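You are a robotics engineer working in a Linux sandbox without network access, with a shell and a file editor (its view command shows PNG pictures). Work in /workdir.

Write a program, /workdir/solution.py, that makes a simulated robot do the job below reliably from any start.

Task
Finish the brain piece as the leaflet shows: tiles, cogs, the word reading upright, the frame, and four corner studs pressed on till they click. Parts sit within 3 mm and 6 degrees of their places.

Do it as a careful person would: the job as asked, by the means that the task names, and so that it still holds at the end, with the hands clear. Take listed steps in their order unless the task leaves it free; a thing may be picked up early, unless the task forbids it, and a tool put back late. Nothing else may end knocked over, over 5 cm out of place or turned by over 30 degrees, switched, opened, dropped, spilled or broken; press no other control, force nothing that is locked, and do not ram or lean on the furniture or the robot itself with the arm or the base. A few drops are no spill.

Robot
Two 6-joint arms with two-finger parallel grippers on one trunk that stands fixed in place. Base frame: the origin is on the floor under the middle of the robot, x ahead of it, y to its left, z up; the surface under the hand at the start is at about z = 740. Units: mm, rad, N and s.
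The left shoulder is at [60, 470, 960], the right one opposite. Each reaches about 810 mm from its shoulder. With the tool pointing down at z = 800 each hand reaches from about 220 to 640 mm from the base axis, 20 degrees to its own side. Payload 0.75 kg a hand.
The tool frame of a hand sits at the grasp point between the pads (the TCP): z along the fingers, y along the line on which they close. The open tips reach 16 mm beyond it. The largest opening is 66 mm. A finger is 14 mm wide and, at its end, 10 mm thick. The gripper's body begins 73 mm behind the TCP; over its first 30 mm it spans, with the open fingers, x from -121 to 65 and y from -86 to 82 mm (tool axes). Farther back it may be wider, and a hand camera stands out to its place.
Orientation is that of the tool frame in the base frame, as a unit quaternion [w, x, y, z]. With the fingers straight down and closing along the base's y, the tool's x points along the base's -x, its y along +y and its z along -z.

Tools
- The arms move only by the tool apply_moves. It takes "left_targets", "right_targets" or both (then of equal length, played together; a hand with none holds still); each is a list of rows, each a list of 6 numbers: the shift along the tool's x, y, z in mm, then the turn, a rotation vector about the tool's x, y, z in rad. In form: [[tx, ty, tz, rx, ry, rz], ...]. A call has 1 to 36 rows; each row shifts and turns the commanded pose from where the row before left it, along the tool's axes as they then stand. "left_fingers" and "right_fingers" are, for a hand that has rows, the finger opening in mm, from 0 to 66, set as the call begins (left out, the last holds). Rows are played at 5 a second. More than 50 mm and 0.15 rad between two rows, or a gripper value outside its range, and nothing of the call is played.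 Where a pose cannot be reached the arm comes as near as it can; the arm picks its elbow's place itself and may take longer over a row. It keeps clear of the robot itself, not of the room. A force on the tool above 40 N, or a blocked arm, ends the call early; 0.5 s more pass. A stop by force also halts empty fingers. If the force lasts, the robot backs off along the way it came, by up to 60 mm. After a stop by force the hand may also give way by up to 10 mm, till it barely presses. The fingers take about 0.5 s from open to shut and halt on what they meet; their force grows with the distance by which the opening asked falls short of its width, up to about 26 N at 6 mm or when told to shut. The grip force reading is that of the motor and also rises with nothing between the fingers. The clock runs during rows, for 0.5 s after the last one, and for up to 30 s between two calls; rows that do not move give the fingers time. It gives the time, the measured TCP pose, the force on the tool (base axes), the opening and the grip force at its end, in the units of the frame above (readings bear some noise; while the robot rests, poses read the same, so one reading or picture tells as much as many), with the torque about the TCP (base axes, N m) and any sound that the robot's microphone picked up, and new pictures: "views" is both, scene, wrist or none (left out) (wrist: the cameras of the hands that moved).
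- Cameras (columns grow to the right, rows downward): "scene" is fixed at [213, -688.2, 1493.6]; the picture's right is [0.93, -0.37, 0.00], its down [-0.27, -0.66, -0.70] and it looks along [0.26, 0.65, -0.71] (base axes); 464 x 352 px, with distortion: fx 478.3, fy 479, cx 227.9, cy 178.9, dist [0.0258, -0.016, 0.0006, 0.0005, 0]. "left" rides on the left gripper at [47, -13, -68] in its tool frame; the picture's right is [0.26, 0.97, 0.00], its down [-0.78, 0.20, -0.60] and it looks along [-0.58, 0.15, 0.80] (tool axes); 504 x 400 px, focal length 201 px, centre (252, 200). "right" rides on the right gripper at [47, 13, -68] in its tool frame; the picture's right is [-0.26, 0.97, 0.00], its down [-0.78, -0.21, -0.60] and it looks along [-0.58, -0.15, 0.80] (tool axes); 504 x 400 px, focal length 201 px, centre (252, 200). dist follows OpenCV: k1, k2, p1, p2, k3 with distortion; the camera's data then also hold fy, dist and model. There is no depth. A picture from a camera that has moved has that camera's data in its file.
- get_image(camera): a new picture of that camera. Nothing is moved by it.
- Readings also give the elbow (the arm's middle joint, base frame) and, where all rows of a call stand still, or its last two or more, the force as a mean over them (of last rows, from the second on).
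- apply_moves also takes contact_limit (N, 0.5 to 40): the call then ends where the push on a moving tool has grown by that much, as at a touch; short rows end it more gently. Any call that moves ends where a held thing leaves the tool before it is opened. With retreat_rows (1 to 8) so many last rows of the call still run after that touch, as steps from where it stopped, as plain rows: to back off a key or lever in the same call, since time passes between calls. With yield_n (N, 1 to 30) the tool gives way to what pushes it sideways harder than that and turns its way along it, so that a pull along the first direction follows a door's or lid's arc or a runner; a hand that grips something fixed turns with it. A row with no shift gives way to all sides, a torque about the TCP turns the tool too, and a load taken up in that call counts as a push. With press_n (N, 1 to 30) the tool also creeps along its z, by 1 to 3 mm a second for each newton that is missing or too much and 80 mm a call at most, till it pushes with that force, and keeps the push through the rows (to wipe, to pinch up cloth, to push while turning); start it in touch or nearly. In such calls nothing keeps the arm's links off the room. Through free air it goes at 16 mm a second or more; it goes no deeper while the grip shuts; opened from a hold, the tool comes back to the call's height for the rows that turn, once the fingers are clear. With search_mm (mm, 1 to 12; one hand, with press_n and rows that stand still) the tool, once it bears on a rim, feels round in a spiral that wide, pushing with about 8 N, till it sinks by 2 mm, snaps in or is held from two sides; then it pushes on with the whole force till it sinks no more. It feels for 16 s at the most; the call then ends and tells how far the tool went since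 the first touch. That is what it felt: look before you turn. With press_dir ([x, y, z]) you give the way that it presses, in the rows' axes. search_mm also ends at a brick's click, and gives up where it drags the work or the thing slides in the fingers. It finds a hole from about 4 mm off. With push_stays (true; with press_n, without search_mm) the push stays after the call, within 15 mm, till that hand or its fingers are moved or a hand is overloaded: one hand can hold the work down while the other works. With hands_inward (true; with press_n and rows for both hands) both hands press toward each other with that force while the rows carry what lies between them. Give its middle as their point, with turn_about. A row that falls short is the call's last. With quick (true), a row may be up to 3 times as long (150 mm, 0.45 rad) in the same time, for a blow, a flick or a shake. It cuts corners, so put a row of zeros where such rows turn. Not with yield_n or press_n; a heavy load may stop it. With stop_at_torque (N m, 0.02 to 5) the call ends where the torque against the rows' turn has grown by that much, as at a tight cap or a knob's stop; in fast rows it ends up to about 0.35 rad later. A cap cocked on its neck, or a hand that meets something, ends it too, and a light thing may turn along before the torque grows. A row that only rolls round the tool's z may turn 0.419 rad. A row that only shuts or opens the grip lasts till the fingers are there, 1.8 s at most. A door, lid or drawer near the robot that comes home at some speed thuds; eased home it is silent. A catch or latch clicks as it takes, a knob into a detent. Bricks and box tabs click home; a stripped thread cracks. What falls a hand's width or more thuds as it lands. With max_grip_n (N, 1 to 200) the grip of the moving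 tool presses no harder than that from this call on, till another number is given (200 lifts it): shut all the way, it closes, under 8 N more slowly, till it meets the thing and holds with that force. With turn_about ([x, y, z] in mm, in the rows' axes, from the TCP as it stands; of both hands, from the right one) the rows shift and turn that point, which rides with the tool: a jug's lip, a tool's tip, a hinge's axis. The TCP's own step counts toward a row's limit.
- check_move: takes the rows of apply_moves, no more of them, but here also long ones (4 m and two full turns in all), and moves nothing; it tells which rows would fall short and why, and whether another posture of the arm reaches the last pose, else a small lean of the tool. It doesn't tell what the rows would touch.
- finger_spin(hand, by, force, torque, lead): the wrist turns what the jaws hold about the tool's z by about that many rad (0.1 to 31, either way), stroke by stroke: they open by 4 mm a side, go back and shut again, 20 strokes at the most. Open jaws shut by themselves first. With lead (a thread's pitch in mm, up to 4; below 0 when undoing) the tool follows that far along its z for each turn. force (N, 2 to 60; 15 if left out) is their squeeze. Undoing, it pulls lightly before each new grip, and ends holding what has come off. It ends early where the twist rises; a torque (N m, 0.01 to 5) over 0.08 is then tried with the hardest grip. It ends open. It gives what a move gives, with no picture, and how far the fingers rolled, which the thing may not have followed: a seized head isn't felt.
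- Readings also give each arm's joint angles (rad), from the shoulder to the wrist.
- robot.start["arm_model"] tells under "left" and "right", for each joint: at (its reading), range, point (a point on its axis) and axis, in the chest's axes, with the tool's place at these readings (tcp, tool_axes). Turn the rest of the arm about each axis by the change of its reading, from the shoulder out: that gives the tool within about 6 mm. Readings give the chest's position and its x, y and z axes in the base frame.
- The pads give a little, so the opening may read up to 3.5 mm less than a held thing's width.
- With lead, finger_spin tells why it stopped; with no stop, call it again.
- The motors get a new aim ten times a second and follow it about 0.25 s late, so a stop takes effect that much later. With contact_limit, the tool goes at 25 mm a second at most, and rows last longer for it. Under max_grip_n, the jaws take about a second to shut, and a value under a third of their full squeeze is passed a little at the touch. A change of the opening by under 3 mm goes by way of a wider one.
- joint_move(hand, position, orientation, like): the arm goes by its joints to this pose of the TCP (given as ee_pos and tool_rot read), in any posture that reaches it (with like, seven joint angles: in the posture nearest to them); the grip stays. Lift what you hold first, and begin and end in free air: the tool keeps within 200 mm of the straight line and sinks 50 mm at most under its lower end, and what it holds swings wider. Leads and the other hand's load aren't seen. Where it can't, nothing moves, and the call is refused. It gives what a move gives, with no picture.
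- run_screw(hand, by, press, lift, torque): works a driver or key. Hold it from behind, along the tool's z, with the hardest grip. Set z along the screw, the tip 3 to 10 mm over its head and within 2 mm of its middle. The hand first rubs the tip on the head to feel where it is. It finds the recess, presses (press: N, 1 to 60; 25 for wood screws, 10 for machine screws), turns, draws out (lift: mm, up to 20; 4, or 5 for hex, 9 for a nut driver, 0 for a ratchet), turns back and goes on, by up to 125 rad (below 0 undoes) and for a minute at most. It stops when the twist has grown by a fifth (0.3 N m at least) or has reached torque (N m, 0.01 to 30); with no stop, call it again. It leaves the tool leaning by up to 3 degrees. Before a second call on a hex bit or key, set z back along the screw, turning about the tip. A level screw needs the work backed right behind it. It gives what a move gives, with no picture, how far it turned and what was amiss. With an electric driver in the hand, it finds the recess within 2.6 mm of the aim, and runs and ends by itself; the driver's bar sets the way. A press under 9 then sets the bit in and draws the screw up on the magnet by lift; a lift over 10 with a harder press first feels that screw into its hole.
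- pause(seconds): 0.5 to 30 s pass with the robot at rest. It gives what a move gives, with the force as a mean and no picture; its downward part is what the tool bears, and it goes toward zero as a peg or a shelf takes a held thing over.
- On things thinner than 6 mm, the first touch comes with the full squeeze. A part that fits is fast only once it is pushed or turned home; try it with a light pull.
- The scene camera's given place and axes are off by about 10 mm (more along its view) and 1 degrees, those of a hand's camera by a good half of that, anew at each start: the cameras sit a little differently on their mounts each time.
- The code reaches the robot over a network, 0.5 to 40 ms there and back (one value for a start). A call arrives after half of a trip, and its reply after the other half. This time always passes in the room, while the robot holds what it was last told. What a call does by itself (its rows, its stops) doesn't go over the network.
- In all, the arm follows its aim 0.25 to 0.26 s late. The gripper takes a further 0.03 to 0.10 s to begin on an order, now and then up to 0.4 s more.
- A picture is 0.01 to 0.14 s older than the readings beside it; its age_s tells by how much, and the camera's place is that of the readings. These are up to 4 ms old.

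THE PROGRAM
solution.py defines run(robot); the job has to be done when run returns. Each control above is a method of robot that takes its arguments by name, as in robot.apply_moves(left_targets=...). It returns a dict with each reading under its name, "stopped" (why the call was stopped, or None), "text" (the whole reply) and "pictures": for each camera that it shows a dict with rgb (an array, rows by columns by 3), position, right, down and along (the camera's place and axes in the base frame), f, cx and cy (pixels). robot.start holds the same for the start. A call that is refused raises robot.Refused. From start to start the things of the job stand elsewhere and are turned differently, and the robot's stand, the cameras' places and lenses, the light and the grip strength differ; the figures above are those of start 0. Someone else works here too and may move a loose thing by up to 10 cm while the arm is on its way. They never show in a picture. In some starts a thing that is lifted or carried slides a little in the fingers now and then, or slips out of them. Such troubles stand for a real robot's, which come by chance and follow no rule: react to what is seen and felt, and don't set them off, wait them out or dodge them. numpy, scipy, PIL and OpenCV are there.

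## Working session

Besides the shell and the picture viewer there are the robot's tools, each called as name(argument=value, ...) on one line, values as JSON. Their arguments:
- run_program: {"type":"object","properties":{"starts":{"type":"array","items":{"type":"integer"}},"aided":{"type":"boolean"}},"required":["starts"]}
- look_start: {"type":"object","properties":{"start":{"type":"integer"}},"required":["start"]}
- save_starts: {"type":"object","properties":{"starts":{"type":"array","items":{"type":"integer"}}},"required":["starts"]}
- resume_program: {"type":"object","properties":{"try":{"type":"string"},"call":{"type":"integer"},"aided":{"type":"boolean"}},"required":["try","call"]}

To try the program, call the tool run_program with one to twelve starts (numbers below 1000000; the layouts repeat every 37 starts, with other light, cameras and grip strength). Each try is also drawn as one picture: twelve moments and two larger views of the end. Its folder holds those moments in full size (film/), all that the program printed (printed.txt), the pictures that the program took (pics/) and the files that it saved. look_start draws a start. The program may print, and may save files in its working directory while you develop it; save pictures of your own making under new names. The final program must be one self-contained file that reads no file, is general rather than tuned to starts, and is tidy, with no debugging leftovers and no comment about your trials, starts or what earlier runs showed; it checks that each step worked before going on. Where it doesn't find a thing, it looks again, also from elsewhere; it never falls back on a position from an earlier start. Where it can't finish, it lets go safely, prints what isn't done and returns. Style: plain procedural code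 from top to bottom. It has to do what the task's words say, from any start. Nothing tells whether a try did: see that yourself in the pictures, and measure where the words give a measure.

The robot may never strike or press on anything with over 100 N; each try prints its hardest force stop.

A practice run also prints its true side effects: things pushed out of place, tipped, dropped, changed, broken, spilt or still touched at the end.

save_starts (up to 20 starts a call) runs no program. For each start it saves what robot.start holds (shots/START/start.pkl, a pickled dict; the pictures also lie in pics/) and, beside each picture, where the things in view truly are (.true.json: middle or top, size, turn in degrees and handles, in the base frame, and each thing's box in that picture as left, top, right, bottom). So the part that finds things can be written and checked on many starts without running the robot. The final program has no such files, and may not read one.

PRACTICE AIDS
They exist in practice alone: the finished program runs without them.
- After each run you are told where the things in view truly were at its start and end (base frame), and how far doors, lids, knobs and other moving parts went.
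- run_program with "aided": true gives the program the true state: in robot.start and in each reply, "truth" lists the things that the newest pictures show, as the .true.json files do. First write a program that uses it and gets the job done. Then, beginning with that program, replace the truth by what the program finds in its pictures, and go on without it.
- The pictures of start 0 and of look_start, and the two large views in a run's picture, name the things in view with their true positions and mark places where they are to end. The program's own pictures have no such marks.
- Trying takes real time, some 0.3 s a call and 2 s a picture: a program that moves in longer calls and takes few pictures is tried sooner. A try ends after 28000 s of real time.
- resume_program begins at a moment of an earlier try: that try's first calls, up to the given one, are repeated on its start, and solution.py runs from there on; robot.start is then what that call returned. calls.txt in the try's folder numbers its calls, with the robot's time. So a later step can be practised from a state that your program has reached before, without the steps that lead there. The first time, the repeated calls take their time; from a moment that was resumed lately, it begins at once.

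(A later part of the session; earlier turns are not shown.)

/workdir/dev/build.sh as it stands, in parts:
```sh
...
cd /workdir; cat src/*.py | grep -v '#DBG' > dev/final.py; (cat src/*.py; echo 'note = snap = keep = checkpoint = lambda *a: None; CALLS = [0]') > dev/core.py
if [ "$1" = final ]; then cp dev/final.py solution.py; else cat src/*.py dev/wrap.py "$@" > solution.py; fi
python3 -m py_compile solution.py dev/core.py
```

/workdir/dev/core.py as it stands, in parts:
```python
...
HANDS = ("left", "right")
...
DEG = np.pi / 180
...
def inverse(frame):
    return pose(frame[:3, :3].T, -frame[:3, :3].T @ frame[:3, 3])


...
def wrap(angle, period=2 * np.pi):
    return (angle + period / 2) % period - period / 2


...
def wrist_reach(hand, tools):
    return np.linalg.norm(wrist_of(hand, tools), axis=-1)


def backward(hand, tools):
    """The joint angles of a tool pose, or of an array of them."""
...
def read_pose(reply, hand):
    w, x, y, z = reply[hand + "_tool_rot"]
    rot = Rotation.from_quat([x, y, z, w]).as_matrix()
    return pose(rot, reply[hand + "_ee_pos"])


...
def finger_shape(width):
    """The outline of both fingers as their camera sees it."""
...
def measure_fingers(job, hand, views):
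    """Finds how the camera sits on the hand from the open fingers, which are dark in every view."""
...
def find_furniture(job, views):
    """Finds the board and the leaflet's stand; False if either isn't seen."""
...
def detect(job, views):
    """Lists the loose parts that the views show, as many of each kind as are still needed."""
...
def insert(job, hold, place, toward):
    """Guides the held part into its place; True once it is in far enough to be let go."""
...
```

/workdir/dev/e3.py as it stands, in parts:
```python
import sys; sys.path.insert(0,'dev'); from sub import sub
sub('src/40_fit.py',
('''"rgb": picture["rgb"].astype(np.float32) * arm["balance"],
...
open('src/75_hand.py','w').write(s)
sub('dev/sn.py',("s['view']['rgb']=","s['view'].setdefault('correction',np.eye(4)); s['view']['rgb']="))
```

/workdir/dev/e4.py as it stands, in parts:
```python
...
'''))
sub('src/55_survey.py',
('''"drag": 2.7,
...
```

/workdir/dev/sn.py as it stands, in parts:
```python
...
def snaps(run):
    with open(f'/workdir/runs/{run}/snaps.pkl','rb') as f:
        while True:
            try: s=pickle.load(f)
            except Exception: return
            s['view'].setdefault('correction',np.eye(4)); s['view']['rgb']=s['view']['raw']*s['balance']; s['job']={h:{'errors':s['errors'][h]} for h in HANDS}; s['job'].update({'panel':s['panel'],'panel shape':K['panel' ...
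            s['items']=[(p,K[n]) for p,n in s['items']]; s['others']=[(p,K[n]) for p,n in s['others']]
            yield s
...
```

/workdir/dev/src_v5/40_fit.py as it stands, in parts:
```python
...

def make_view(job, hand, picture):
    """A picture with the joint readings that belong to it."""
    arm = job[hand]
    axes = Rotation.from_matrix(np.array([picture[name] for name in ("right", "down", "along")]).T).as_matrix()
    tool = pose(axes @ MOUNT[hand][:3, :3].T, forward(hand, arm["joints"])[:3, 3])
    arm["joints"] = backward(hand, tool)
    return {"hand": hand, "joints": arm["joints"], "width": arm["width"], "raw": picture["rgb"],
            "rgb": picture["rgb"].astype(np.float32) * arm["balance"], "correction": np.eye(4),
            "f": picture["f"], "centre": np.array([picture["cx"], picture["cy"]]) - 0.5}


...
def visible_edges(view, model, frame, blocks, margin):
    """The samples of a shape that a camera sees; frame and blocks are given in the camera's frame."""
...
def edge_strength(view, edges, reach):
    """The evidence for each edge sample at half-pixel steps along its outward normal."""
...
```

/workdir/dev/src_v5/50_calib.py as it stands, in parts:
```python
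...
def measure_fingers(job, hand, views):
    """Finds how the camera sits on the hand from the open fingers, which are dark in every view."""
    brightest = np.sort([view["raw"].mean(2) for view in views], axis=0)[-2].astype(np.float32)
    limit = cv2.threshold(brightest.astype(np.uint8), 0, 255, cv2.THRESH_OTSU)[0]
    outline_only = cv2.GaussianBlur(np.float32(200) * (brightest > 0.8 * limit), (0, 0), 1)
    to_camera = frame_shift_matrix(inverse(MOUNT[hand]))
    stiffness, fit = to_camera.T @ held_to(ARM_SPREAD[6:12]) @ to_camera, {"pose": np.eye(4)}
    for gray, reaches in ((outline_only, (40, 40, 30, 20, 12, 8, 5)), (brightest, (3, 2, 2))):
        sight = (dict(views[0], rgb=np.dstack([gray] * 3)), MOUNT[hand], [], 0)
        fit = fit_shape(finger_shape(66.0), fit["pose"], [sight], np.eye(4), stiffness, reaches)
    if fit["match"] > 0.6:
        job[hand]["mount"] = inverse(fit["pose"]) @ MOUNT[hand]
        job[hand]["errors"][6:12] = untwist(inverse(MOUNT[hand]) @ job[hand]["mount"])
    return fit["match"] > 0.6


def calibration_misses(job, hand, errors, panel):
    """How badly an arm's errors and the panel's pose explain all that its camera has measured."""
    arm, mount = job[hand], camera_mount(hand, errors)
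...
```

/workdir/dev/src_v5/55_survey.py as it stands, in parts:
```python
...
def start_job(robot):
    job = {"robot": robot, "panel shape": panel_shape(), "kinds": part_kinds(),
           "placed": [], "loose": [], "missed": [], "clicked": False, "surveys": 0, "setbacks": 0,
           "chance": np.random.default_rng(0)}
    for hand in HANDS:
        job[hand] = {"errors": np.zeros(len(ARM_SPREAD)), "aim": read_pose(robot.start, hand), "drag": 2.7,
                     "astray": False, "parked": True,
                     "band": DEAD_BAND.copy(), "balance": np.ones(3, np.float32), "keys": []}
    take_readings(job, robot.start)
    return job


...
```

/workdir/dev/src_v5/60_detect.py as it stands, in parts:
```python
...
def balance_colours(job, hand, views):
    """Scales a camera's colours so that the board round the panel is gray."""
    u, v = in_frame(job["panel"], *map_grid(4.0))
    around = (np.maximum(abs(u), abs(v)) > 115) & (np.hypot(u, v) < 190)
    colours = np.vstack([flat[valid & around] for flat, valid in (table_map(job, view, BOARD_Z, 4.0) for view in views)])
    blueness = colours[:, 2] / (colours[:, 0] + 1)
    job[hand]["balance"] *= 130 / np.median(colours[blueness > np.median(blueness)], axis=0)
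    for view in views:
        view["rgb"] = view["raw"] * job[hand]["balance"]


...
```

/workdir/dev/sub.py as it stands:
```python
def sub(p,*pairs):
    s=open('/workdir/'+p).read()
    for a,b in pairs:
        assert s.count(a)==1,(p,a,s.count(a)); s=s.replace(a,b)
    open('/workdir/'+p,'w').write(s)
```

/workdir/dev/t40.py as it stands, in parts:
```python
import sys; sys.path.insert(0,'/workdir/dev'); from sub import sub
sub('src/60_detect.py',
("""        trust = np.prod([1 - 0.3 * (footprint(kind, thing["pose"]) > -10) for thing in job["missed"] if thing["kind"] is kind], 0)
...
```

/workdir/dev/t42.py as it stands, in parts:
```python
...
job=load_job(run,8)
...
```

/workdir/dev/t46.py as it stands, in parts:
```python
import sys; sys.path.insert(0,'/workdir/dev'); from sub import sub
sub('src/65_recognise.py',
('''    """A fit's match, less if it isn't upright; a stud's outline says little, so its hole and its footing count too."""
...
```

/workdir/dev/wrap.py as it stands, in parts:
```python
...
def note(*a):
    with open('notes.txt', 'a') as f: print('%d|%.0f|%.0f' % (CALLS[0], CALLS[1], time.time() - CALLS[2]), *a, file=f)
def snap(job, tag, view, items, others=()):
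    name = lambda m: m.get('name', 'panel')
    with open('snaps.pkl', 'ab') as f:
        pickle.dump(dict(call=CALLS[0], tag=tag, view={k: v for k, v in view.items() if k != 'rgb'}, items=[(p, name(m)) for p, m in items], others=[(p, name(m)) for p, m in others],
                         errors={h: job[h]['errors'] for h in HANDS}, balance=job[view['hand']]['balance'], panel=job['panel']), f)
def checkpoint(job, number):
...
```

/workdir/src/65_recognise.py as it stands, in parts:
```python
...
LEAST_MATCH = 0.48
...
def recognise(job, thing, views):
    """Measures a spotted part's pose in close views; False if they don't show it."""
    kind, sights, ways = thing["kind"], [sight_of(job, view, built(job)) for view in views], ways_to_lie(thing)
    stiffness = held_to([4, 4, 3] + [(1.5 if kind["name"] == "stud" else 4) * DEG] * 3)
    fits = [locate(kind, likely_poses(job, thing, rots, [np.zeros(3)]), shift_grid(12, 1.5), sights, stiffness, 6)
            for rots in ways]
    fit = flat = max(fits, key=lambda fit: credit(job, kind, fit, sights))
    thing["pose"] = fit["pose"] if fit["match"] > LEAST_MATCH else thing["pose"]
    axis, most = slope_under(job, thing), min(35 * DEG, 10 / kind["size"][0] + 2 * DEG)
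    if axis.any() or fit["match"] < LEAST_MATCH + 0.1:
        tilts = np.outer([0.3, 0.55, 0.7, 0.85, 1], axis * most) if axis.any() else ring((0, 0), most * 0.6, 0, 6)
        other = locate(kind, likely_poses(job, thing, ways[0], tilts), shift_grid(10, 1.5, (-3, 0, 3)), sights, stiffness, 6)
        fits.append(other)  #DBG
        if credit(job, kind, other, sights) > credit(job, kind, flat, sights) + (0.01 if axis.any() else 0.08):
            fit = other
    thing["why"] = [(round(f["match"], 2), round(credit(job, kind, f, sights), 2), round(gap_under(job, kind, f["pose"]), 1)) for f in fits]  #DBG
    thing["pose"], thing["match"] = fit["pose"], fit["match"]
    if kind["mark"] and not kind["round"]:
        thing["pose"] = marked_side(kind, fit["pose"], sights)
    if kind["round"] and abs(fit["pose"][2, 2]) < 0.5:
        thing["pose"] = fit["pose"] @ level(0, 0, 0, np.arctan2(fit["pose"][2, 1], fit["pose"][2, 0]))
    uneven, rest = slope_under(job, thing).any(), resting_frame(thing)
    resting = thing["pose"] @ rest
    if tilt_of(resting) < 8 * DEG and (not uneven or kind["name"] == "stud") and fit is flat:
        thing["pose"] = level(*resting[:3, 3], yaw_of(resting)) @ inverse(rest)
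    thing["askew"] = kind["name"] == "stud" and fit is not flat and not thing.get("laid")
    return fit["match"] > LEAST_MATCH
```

```bash
cd /workdir; python3 - <<'E'
import sys; sys.path.insert(0,'dev')
from sub import sub
sub('src/40_fit.py',
('''def make_view(job, hand, picture):''','''def developed(arm, raw):
    """A camera's picture with its softness and its colour cast taken out."""
    rgb = raw.astype(np.float32)
    return np.maximum(rgb + arm["softness"] * (rgb - cv2.GaussianBlur(rgb, (0, 0), 1.5)), 0) * arm["balance"]


def make_view(job, hand, picture):'''),
('picture["rgb"].astype(np.float32) * arm["balance"]','developed(arm, picture["rgb"])'))
sub('src/55_survey.py',('"astray": False, "parked": True,','"astray": False, "parked": True, "softness": 0.0,'))
sub('src/60_detect.py',('view["raw"] * job[hand]["balance"]','developed(job[hand], view["raw"])'))
sub('src/50_calib.py',
('''"""Finds how the camera sits on the hand from the open fingers, which are dark in every view."""''','''"""Finds how the camera sits on the hand, and how soft it is, from the open fingers, which are dark in every view."""'''),
('''@ job[hand]["mount"])
    return fit["match"] > 0.6''','''@ job[hand]["mount"])
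        edges = visible_edges(sight[0], finger_shape(66.0), inverse(job[hand]["mount"]), [], 0)
        slope = edge_strength(sight[0], edges, 3)[1]
        job[hand]["softness"] = float(np.clip(4.8 - 18 * np.median(slope.max(1) / (slope.sum(1) + 1e-6)), 0, 2))
        note("SOFT", hand, "%.2f" % job[hand]["softness"])  #DBG
    return fit["match"] > 0.6'''))
sub('src/65_recognise.py',
('''    return fit["match"] > LEAST_MATCH
''','''    return fit["match"] > LEAST_MATCH - 0.02 * np.clip(job["setbacks"] - 2, 0, 6)
'''),
('''"""Measures a spotted part's pose in close views; False if they don't show it."""''','''"""Measures a spotted part's pose in close views; False if they don't show it. Setbacks make it less choosy."""'''))
sub('dev/wrap.py',("balance=job[view['hand']]['balance'],","balance=job[view['hand']]['balance'], softness=job[view['hand']]['softness'],"))
sub('dev/sn.py',("s['view']['raw']*s['balance']","developed(dict(balance=s['balance'],softness=s.get('softness',0.0)),s['view']['raw'])"))
E
dev/build.sh; cat dev/t42.py; grep -v '#DBG' src/60_detect.py | sed -n '/^def evidence_maps/,/^def find_furn/p;/^def board_depth/,$p'
```

```text
import sys,time; sys.path.insert(0,'/workdir/dev'); from r2 import *
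import core
core.note=lambda *a: print(*a)
np.set_printoptions(suppress=True,linewidth=200,precision=2)
run='020_start34'
for s in snaps(run):
    if s['tag']=='panel' and s['call']<140:
        job=load_job(run,0); job['panel']=s['panel']
        t=time.time(); print('call',s['call']); p=find_panel(job,[s['view']]); print(None if p is None else (p[:2,3],yaw_of(p)/DEG),'%.1f'%(time.time()-t))
run='020_start42'
job=load_job(run,8)
for n in (2,3,4):
    V=pickle.load(open(f'/workdir/runs/{run}/survey{n}.pkl','rb'))
    for v in V: v.setdefault('correction',np.eye(4)); v['rgb']=v['raw']*job[v['hand']]['balance']
    job['missed']=[{'kind':job['kinds']['red bar'],'pose':level(562,-294,746,1.57)}]
    detect(job,V); print([(t["kind"]["name"], "%.2f" % t["score"], *t["pose"][:2, 3].astype(int).tolist()) for t in job["loose"]])
def evidence_maps(job, views, z, others=()):
    """For each tint, how strongly the views show it at each place."""
    x, y = map_grid(MAP_CELL)
    maps = {tint: np.zeros((x.size, y.size), np.float32) for tint in (RED, TEAL, GOLD, GRAY, LIGHT, DARK)}
    weights = np.zeros((x.size, y.size), np.float32)
    for view in views:
        flat, valid = table_map(job, view, z, MAP_CELL, others)
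        if not valid.any():
            continue
        eye = view_camera(job, view)[:3, 3]
        weight = (100 * (eye[2] - z) / ((x - eye[0]) ** 2 + (y - eye[1]) ** 2 + (eye[2] - z) ** 2))[valid] ** 4
        colours = flat[valid]
        shade = np.clip(colours.mean(1), 1, 255)
        usual = np.full(valid.shape, np.median(shade), np.uint8)
        usual[valid] = shade
        shown = {tint: likeness(colours, tint) for tint in (RED, TEAL, GOLD, GRAY)}
        red, green, blue = colours.T + 6
        sheen = ramp(1 - blue / green, 0.16, 0.26) * ramp(green / red, 0.86, 0.95) * ramp(green, 135, 165)
        shown[GOLD] = np.maximum(shown[GOLD], sheen)
        shown[LIGHT] = ramp(shade / np.maximum(cv2.medianBlur(usual, 41)[valid], 80), 1.03, 1.35) * shown[GRAY]
        shown[DARK] = 1 - ramp(colours.min(1), 60, 190)
        for tint in maps:
            maps[tint][valid] += weight * shown[tint]
        weights[valid] += weight
    return {tint: maps[tint] / (weights + 1e-12) for tint in maps}


def scan(evidence, depth, reach, yaws, inside, outside, coarse=1):
    """The best contrast between the inside of a figure and its surround at each place, and its yaw.

    depth(u, v) tells how far a point lies inside the figure; inside and outside are ranges of it.
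    """
    count = int(reach / MAP_CELL / coarse)
    x, y = np.meshgrid(*[np.arange(-count, count + 1) * MAP_CELL * coarse] * 2, indexing="ij")
    small = cv2.resize(evidence, None, fx=1 / coarse, fy=1 / coarse, interpolation=cv2.INTER_AREA)
    best, best_yaw = np.full(small.shape, -1, np.float32), np.zeros(small.shape, np.float32)
    for yaw in yaws:
        deep = depth(*in_frame(level(0, 0, 0, yaw), x, y))
        inner, outer = ((deep >= low) & (deep < high) for low, high in (inside, outside))
        score = cv2.filter2D(small, -1, np.float32(inner / inner.sum() - outer / outer.sum()),
                             borderType=cv2.BORDER_CONSTANT)
        best_yaw[score > best] = yaw
        best = np.maximum(best, score)
    return (cv2.resize(best, evidence.shape[::-1], interpolation=cv2.INTER_CUBIC),
            cv2.resize(best_yaw, evidence.shape[::-1], interpolation=cv2.INTER_NEAREST))


def box_depth(half_u, half_v):
    return lambda u, v: np.minimum(half_u - abs(u), half_v - abs(v))


def peak(score, yaws, z):
    at = np.unravel_index(np.argmax(score), score.shape)
    return float(score[at]), level(*(MAP_LOW + np.array(at) * MAP_CELL), z, float(yaws[at]))


def find_furniture(job, views):
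def board_depth(job, x, y):
    return box_depth(160, 390)(*in_frame(job["board"][0], x, y))


def table_depth(job, x, y):
    u, v = in_frame(job["board"][0], x, y)
    return box_depth(300, 515)(u - 88, v)


def ground_at(job, x, y):
    u, v = in_frame(job["panel"], x, y)
    return np.select([box_depth(51, 53)(u - 12, v - 12) > 0, box_depth(100, 100)(u, v) > 0, board_depth(job, x, y) > 0],
                     [PANEL_Z + PAPER_Z, PANEL_Z, BOARD_Z], TABLE_Z)


def built(job):
    """The panel and what is already on it, each as a pose and a shape."""
    return [(job["panel"], job["panel shape"])] + [(thing["pose"], thing["kind"]) for thing in job["placed"]]


def shift_panel(job, frame):
    """Notes that the panel has slid to this pose, with all that is on it."""
    frame = level(*frame[:2, 3], PANEL_Z, yaw_of(frame))
    for thing in job["placed"]:
        thing["pose"] = frame @ inverse(job["panel"]) @ thing["pose"]
    job["panel"] = frame


def middle_of(thing):
    return carry(thing["pose"], UP * thing["kind"]["size"][2] / 2)


def footprint(kind, frame):
    """How far each place on the map lies inside a part's outline."""
    u, v = in_frame(frame, *map_grid(MAP_CELL))
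    half = kind["size"] / 2
    return box_depth(*half[:2])(u, v) if half[0] > half[1] else half[0] - np.hypot(u, v)


def detect(job, views):
    """Lists the loose parts that the views show, as many of each kind as are still needed."""
    x, y = map_grid(MAP_CELL)
    u, v = in_frame(job["leaflet"][0], x, y)
    free, on_table = ~((u > -8) & (abs(v) < 214)), table_depth(job, x, y) > 4
    maps = {tint: evidence * free for tint, evidence in evidence_maps(job, views, BOARD_Z + 7, [job["leaflet"]]).items()}
    u, v = in_frame(job["panel"], x, y)
    for centre in CORNERS + list(AXLES.values()):
        maps[GOLD] *= np.hypot(u - centre[0], v - centre[1]) > 12
    maps[LIGHT] *= box_depth(58, 59)(u - 12, v - 12) < 0
    for thing in job["placed"]:
        maps[thing["kind"]["colour"]] *= footprint(thing["kind"], thing["pose"]) < -20
    job["loose"] = []
    for kind in sorted(job["kinds"].values(), key=lambda kind: -kind["size"][0]):
        half, evidence = kind["size"] / 2, maps[kind["colour"]]
        if half[0] > half[1]:
            depth, turns = box_depth(*half[:2]), np.arange(0, 180, 3 if half[0] > 50 else 10) * DEG
        else:
            depth, turns = (lambda u, v: half[0] - np.hypot(u, v)), [0.0]
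        needed = sum(name == kind["name"] for name, _ in STEPS) - sum(thing["kind"] is kind for thing in job["placed"])
        trust = np.prod([1 - 0.3 * (np.hypot(*in_frame(thing["pose"], x, y)) < 20)
                         for thing in job["missed"] if thing["kind"] is kind], axis=0)
        for _ in range(needed):
            score, yaws = scan(evidence, depth, half[0] + 14, turns, (1, 99), (-11, -4), 2 if half[0] > 50 else 1)
            summits = (score > LEAST_CONTRAST) & (score == cv2.dilate(score, np.ones((11, 11))))
            best, frame = peak(score * summits * on_table * trust, yaws, 0)
            if best > 0:
                evidence *= footprint(kind, frame) < -8
                maps[LIGHT] *= footprint(kind, frame) < -4
                frame[2, 3] = ground_at(job, *frame[:2, 3])
                job["loose"].append({"kind": kind, "pose": frame, "score": best})
```

```bash
cd /workdir; for s in 101 96 97 98; do echo "== $s"; grep -B6 -m1 "SETBACK 1" runs/027_start$s/notes.txt | grep -v "lower\|travel" | cut -c1-200; done; echo == 98 step5; sed -n '/STEP 5/,/STEP 6/p' runs/027_start98/notes.txt | grep -B12 -A4 "STALLED" | cut -c1-170 | head -24; echo == 90;  grep -B5 -A3 "STOPPED" runs/027_start90/notes.txt | cut -c1-170; echo == 85;  grep -B3 "STOPPED" runs/027_start85/notes.txt | cut -c1-150
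```

```text
== 101
28|82|155 STEP 0 red tile
30|94|179   inspect red tile True 0.75 [ 567.24 -397.24  756.09] tilt 0 yaw 62 False
30|94|179   plan right final True gap 5 rough False tip 0 lean 0 0 reach 515 502 [ 437.22 -139.81  778.1 ]
31|96|187   hover 0.00 n 90 [0. 0. 0.] [0. 0. 0.]
31|96|187   SETBACK 1
== 96
30|93|173   inspect red tile True 0.91 [ 377.68 -176.5   754.84] tilt 0 yaw 169 False
30|93|173   plan right final True gap 5 rough False tip 0 lean 15 15 reach 392 574 [365.37  66.88 779.88]
31|96|179   hover 0.89 n 90 [-0.64 -0.19 -0.1 ] [-0.46  0.1  -0.03]
32|98|185   hover 0.01 n 90 [ 0.02 -0.1  -0.02] [-0.   -0.   -0.01]
32|98|185   SETBACK 1
== 97
60|132|334   held 0.65 n 40 w 16.5 [-0.02 -0.79  0.19] [-1.6  -0.16  0.07]
60|132|334   close 0.94 n 192 [ 0.02  0.45 -0.06]
60|132|334   left 4.2 tilt 2.6 [-0.15  0.77  3.66]
64|142|356   panel 0.92 n 718 [-0.11 -0.52 -0.14] [ 0.01  0.05 -0.03] [403.69 -99.09]
64|142|356   check 0.50 n 116 False lift 4.7 [-0.48  0.61  3.54 -5.51 -2.11 -1.19] [0.34 0.5  0.35 0.48 0.48]
64|142|356   SETBACK 1
== 98
63|139|339   close 0.67 n 174 [ 0.28  0.99 -0.04]
63|139|339   left 4.1 tilt 3.4 [-0.06 -1.31  3.46]
69|154|379   panel 0.84 n 665 [-0.62  0.42 -0.26] [ 0.05  0.1  -0.14] [464.75  90.46]
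69|154|380   check 0.42 n 118 False lift 5.0 [ 1.12  1.26  4.39  1.38 -2.77  0.25] [0.36 0.35 0.42 0.4  0.31]
69|154|380   SETBACK 1
== 98 step5
292|512|939     lower 18.3 push -0.6 [0.53 0.13] -0.01 [-0.31  1.78  0.61 -0.07 -0.    0.  ] tilt 0.4
293|513|940     lower 16.5 push 1.0 [-0.2   0.41] 0.38 [ 0.25  2.72  2.01 -0.08 -0.4  -0.03] tilt 0.1
294|514|941     lower 13.1 push 1.4 [-0.43  0.04] 0.09 [-0.41  3.08  1.39 -0.02 -0.42  0.  ] tilt 0.1
295|514|941     lower 5.3 push -0.1 [1.6  0.15] -0.08 [-0.09  2.28 -1.28  0.03 -0.11 -0.01] tilt 0.5
296|515|942     lower 4.0 push 0.5 [0.59 0.19] -0.12 [-0.24  2.66  0.3   0.05 -0.4  -0.05] tilt 0.3
297|516|943     lower 0.5 push 0.7 [0.88 0.05] -0.22 [-0.08  2.75 -0.17  0.01 -0.39 -0.  ] tilt 0.4
298|517|944     lower 3.6 push -2.8 [-0.54 -0.13] 0.04 [-0.35  0.56 -0.94 -0.07 -0.02 -0.01] tilt 0.2
299|517|944     lower 1.2 push -3.3 [-1.02  0.13] -0.10 [-0.24  0.24  1.7  -0.08 -0.4  -0.02] tilt 0.3
300|518|945     lower 1.0 push -3.7 [-0.89  0.07] -0.10 [-0.07 -0.04  1.12 -0.08 -0.2  -0.06] tilt 0.3
301|519|945     lower 0.9 push -3.7 [-0.8   0.11] -0.11 [ 0.54  0.02  1.11 -0.12 -0.17 -0.04] tilt 0.3
302|519|946     lower 0.8 push -3.4 [-0.76  0.18] 0.00 [ 0.45  0.15 -1.09 -0.09  0.28  0.02] tilt 0.1
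303|520|947     lower 0.9 push -2.9 [-0.35 -0.83] -0.02 [-0.22  0.47  0.08  0.07 -0.15  0.01] tilt 0.4
303|520|947   STALLED
304|521|947   closed w 33.5 of 25.6 [ 0.84 -2.67  3.94] 0.0
306|524|949 ASTRAY left [  2.03 -10.72   1.12  -2.94  -6.9   -0.82]
306|524|949   SETBACK 1
307|524|951   travel left 0 [617.38 203.24 917.88]
== 90
286|441|907     lower 3.0 push 3.3 [0.26 0.48] 0.41 [-0.25  4.76 -0.82  0.1   0.48 -0.01] tilt 2.1
287|442|910   held 0.63 n 96 w 22.8 [-0.22  0.02 -0.12] [0.33 0.03 0.03]
287|442|910   close 0.93 n 100 [-0.45  0.29 -0.12]
287|442|911   left 4.6 tilt 2.0 [-1.19 -0.34  1.06]
287|442|911     feel -0.8 0.016 [ 0.09  3.09  2.24 -1.72  5.   -5.27]
288|444|914 STOPPED stopped in row 5 (left hand): the force on the tool passed its limit at 40 N (the readings are from after the stop); the commanded pose is now the mea
288|444|914     lower 3.2 push -3.6 [-1.07  0.4 ] 0.30 [ 0.13  0.35 -1.99  0.16  0.47  0.02] tilt 2.2
289|444|916     lower 2.4 push -1.9 [-1.25  0.53] 0.27 [-0.89  1.42  2.59  0.09 -0.32 -0.03] tilt 2.1
290|445|917     lower 2.4 push -2.1 [-1.32  0.6 ] 0.27 [ 0.15  1.32 -1.09 -0.16  0.28 -0.04] tilt 2.1
== 85
75|156|371   held 0.87 n 48 w 16.1 [ 0.18  1.37 -0.49] [0.04 0.02 0.61]
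75|156|371   panel 0.88 n 115 [-0.24 -0.43  0.27] [0.07 0.16 0.05] [448.12  47.05]
75|156|371   travel left 0 [489.91  13.9  812.95]
76|159|376 STOPPED stopped in row 7 (left hand): the force on the tool passed its limit at 40 N (the readings are from after the stop); the commanded 
--
204|332|734   close 0.90 n 274 [-0.24  0.08  0.42]
204|332|734   left 0.4 tilt 0.2 [0.46 0.6  0.23]
206|335|738   travel left 0 [434.46  42.09 862.39]
207|337|743 STOPPED stopped in row 6 (left hand): the force on the tool passed its limit at 40 N (the readings are from after the stop); the commanded
207|337|743 ASTRAY left [  10.03 -260.48  384.83  135.71 -365.82  775.56]
208|338|746 STOPPED stopped in row 3 (left hand): the force on the tool passed its limit at 40 N (the readings are from after the stop); the commanded
```

```bash
cd /workdir; cat > dev/stops.py <<'E'
import pickle, sys, glob, numpy as np
sys.path.insert(0,'dev')
from core import *
np.set_printoptions(suppress=True,precision=1,linewidth=220)
def load(p):
    out=[]
    with open(p,'rb') as f:
        while True:
            try: out.append(pickle.load(f))
            except Exception: return out
for d in sorted(sum([glob.glob('runs/%s_start*'%a) for a in sys.argv[1:]],[])):
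    L=load(d+'/log.pkl')
    for i,(n,a,r) in enumerate(L):
        if r.get('stopped') and 'force' in r['stopped']:
            h='left' if 'left_targets' in a else 'right'
            p=L[i-1][2]; t0,t1=read_pose(p,h),read_pose(r,h)
            rows=np.array(a[h+'_targets']); k=int(r['stopped'].split('row ')[1].split()[0])
            print(d[5:],i+1,h[0],'from',t0[:3,3],'reach %.0f'%wrist_reach(h,t0),'at',t1[:3,3],'reach %.0f'%wrist_reach(h,t1),'F',np.array(r[h+'_force']),'row',k,'/',len(rows),'step %.0f %.2f'%(np.linalg.norm(rows[k-1,:3]),np.linalg.norm(rows[k-1,3:])),'J',backward(h,t1)/DEG, r.get('heard'))
E
python3 dev/stops.py 027 026 020 019
```

```text
026_start34 208 l from [383.5   1.  803.9] reach 590 at [383.8   0.6 803.7] reach 590 F [-9.9 20.6 -0.5] row 1 / 13 step 13 0.12 J [-65.1  63.9 -52.   28.9  87.5  70.8] None
026_start34 210 l from [382.6   3.1 804.1] reach 590 at [380.7 -26.3 828.4] reach 590 F [ 1.1 -3.5  2.5] row 7 / 16 step 14 0.12 J [-66.9  61.6 -52.2  30.4  83.6  83.2] None
026_start34 420 r from [ 544.1 -101.1  783.6] reach 584 at [ 544.5 -101.   783.5] reach 585 F [14.7  9.3  2.4] row 5 / 12 step 4 0.02 J [ 32.8  62.  -48.2  14.8  70.1 -57.5] None
027_start85 76 l from [491.7  15.2 808.2] reach 586 at [490.6  17.2 820.8] reach 584 F [-7.4  7.9  1. ] row 7 / 11 step 34 0.03 J [-42.5  58.4 -47.9 -13.5  67.8  49.7] None
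027_start85 207 l from [402.4  27.3 804.7] reach 597 at [407.7  29.4 827.5] reach 595 F [-24.7  27.9  -1.3] row 6 / 15 step 8 0.12 J [-49.7  61.9 -57.2  -5.7  94.3 -43.1] None
027_start85 208 l from [407.7  29.4 827.5] reach 595 at [402.9  21.4 842. ] reach 592 F [-22.5  28.   -1.5] row 3 / 11 step 10 0.12 J [-51.5  58.7 -54.1  -3.2  91.7 -37.5] None
027_start90 288 l from [500.   5. 774.] reach 583 at [500.2   5.1 774.1] reach 583 F [-19.6  17.5   0.6] row 5 / 12 step 3 0.02 J [ -42.2   63.1  -47.2  -16.5   58.6 -123. ] None
```

```bash
cd /workdir; cat > dev/blur4.py <<'E'
import sys,pickle,glob; sys.path.insert(0,'/workdir/dev')
from core import *
NAME={'red flower tile':'red tile','teal flower tile':'teal tile','small cog':'small cog','large cog':'large cog','word block':'word','teal frame bar':'teal bar','red frame bar':'red bar','corner stud':'stud'}
T0=pickle.load(open('dev/truth0.pkl','rb'))
for run in sys.argv[1:]:
    d='runs/'+run; V=pickle.load(open(d+'/survey0.pkl','rb')); job=pickle.load(open(d+'/job0.pkl','rb'))
    T=T0[int(run.split('start')[1])%37]
    for on in (0,1):
        for h in HANDS:
            e=job[h]['errors'].copy(); job[h]['softness']=0.0
            views=[v for v in V if v['hand']==h]
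            for v in views: v['rgb']=v['raw'].astype(np.float32)
            if on: measure_fingers(job,h,views); job[h]['errors']=e
            for v in views: v['rgb']=developed(job[h],v['raw'])
        ok=find_furniture(job,V); detect(job,V)
        miss=[t['kind']['name'] for t in job['loose'] if min(np.linalg.norm(t['pose'][:2,3]-u['centre'][:2]) for u in T if NAME.get(u['name'])==t['kind']['name'])>10]
        print(run,'%.1f %.1f'%(job['left']['softness'],job['right']['softness']),ok,len(job['loose']),miss,' '.join('%.2f'%t['score'] for t in job['loose']))
E
python3 dev/blur4.py 027_start93 027_start98 027_start101 027_start92 027_start96 027_start108 026_start58 026_start51
```

```text
027_start93 0.0 0.0 True 13 [] 0.93 0.92 0.93 0.82 0.80 0.91 0.79 0.91 0.88 0.85 0.62 0.76 0.58
027_start93 1.5 0.0 True 13 [] 0.91 0.90 0.93 0.82 0.75 0.91 0.79 0.91 0.88 0.86 0.79 0.77 0.57
027_start98 0.0 0.0 True 13 [] 0.91 0.80 0.87 0.86 0.79 0.94 0.79 0.92 0.87 0.77 0.75 0.36 0.67
027_start98 1.3 0.7 True 13 [] 0.89 0.77 0.87 0.84 0.74 0.93 0.78 0.93 0.84 0.84 0.76 0.37 0.64
027_start101 0.0 0.0 True 13 ['red bar'] 0.89 0.88 0.88 0.82 0.71 0.93 0.79 0.89 0.88 0.87 0.78 0.73 0.79
027_start101 0.0 1.3 True 13 ['red bar'] 0.89 0.88 0.86 0.78 0.69 0.93 0.79 0.90 0.90 0.89 0.86 0.72 0.79
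027_start92 0.0 0.0 True 13 [] 0.88 0.77 0.81 0.80 0.65 0.92 0.55 0.89 0.86 0.86 0.76 0.37 0.76
027_start92 1.1 0.0 True 13 [] 0.86 0.75 0.81 0.80 0.65 0.90 0.55 0.89 0.87 0.86 0.84 0.37 0.71
027_start96 0.0 0.0 True 13 [] 0.92 0.86 0.86 0.68 0.86 0.95 0.66 0.92 0.91 0.90 0.83 0.60 0.79
027_start96 1.1 0.0 True 13 [] 0.90 0.84 0.86 0.67 0.79 0.94 0.66 0.94 0.93 0.91 0.86 0.60 0.77
027_start108 0.0 0.0 True 13 [] 0.92 0.88 0.87 0.81 0.68 0.72 0.67 0.79 0.75 0.75 0.75 0.79 0.75
027_start108 1.0 0.5 True 13 [] 0.91 0.87 0.86 0.79 0.66 0.74 0.68 0.83 0.82 0.81 0.77 0.79 0.72
026_start58 0.0 0.0 True 13 [] 0.92 0.90 0.88 0.80 0.83 0.92 0.53 0.92 0.88 0.84 0.77 0.61 0.74
026_start58 0.0 1.1 True 13 [] 0.92 0.90 0.86 0.78 0.79 0.91 0.60 0.95 0.88 0.88 0.85 0.63 0.74
026_start51 0.0 0.0 True 13 ['word'] 0.95 0.89 0.84 0.77 0.69 0.93 0.73 0.87 0.87 0.86 0.85 0.69 0.80
026_start51 0.6 0.6 True 13 ['word'] 0.94 0.88 0.82 0.75 0.65 0.91 0.72 0.91 0.89 0.89 0.85 0.68 0.76
```

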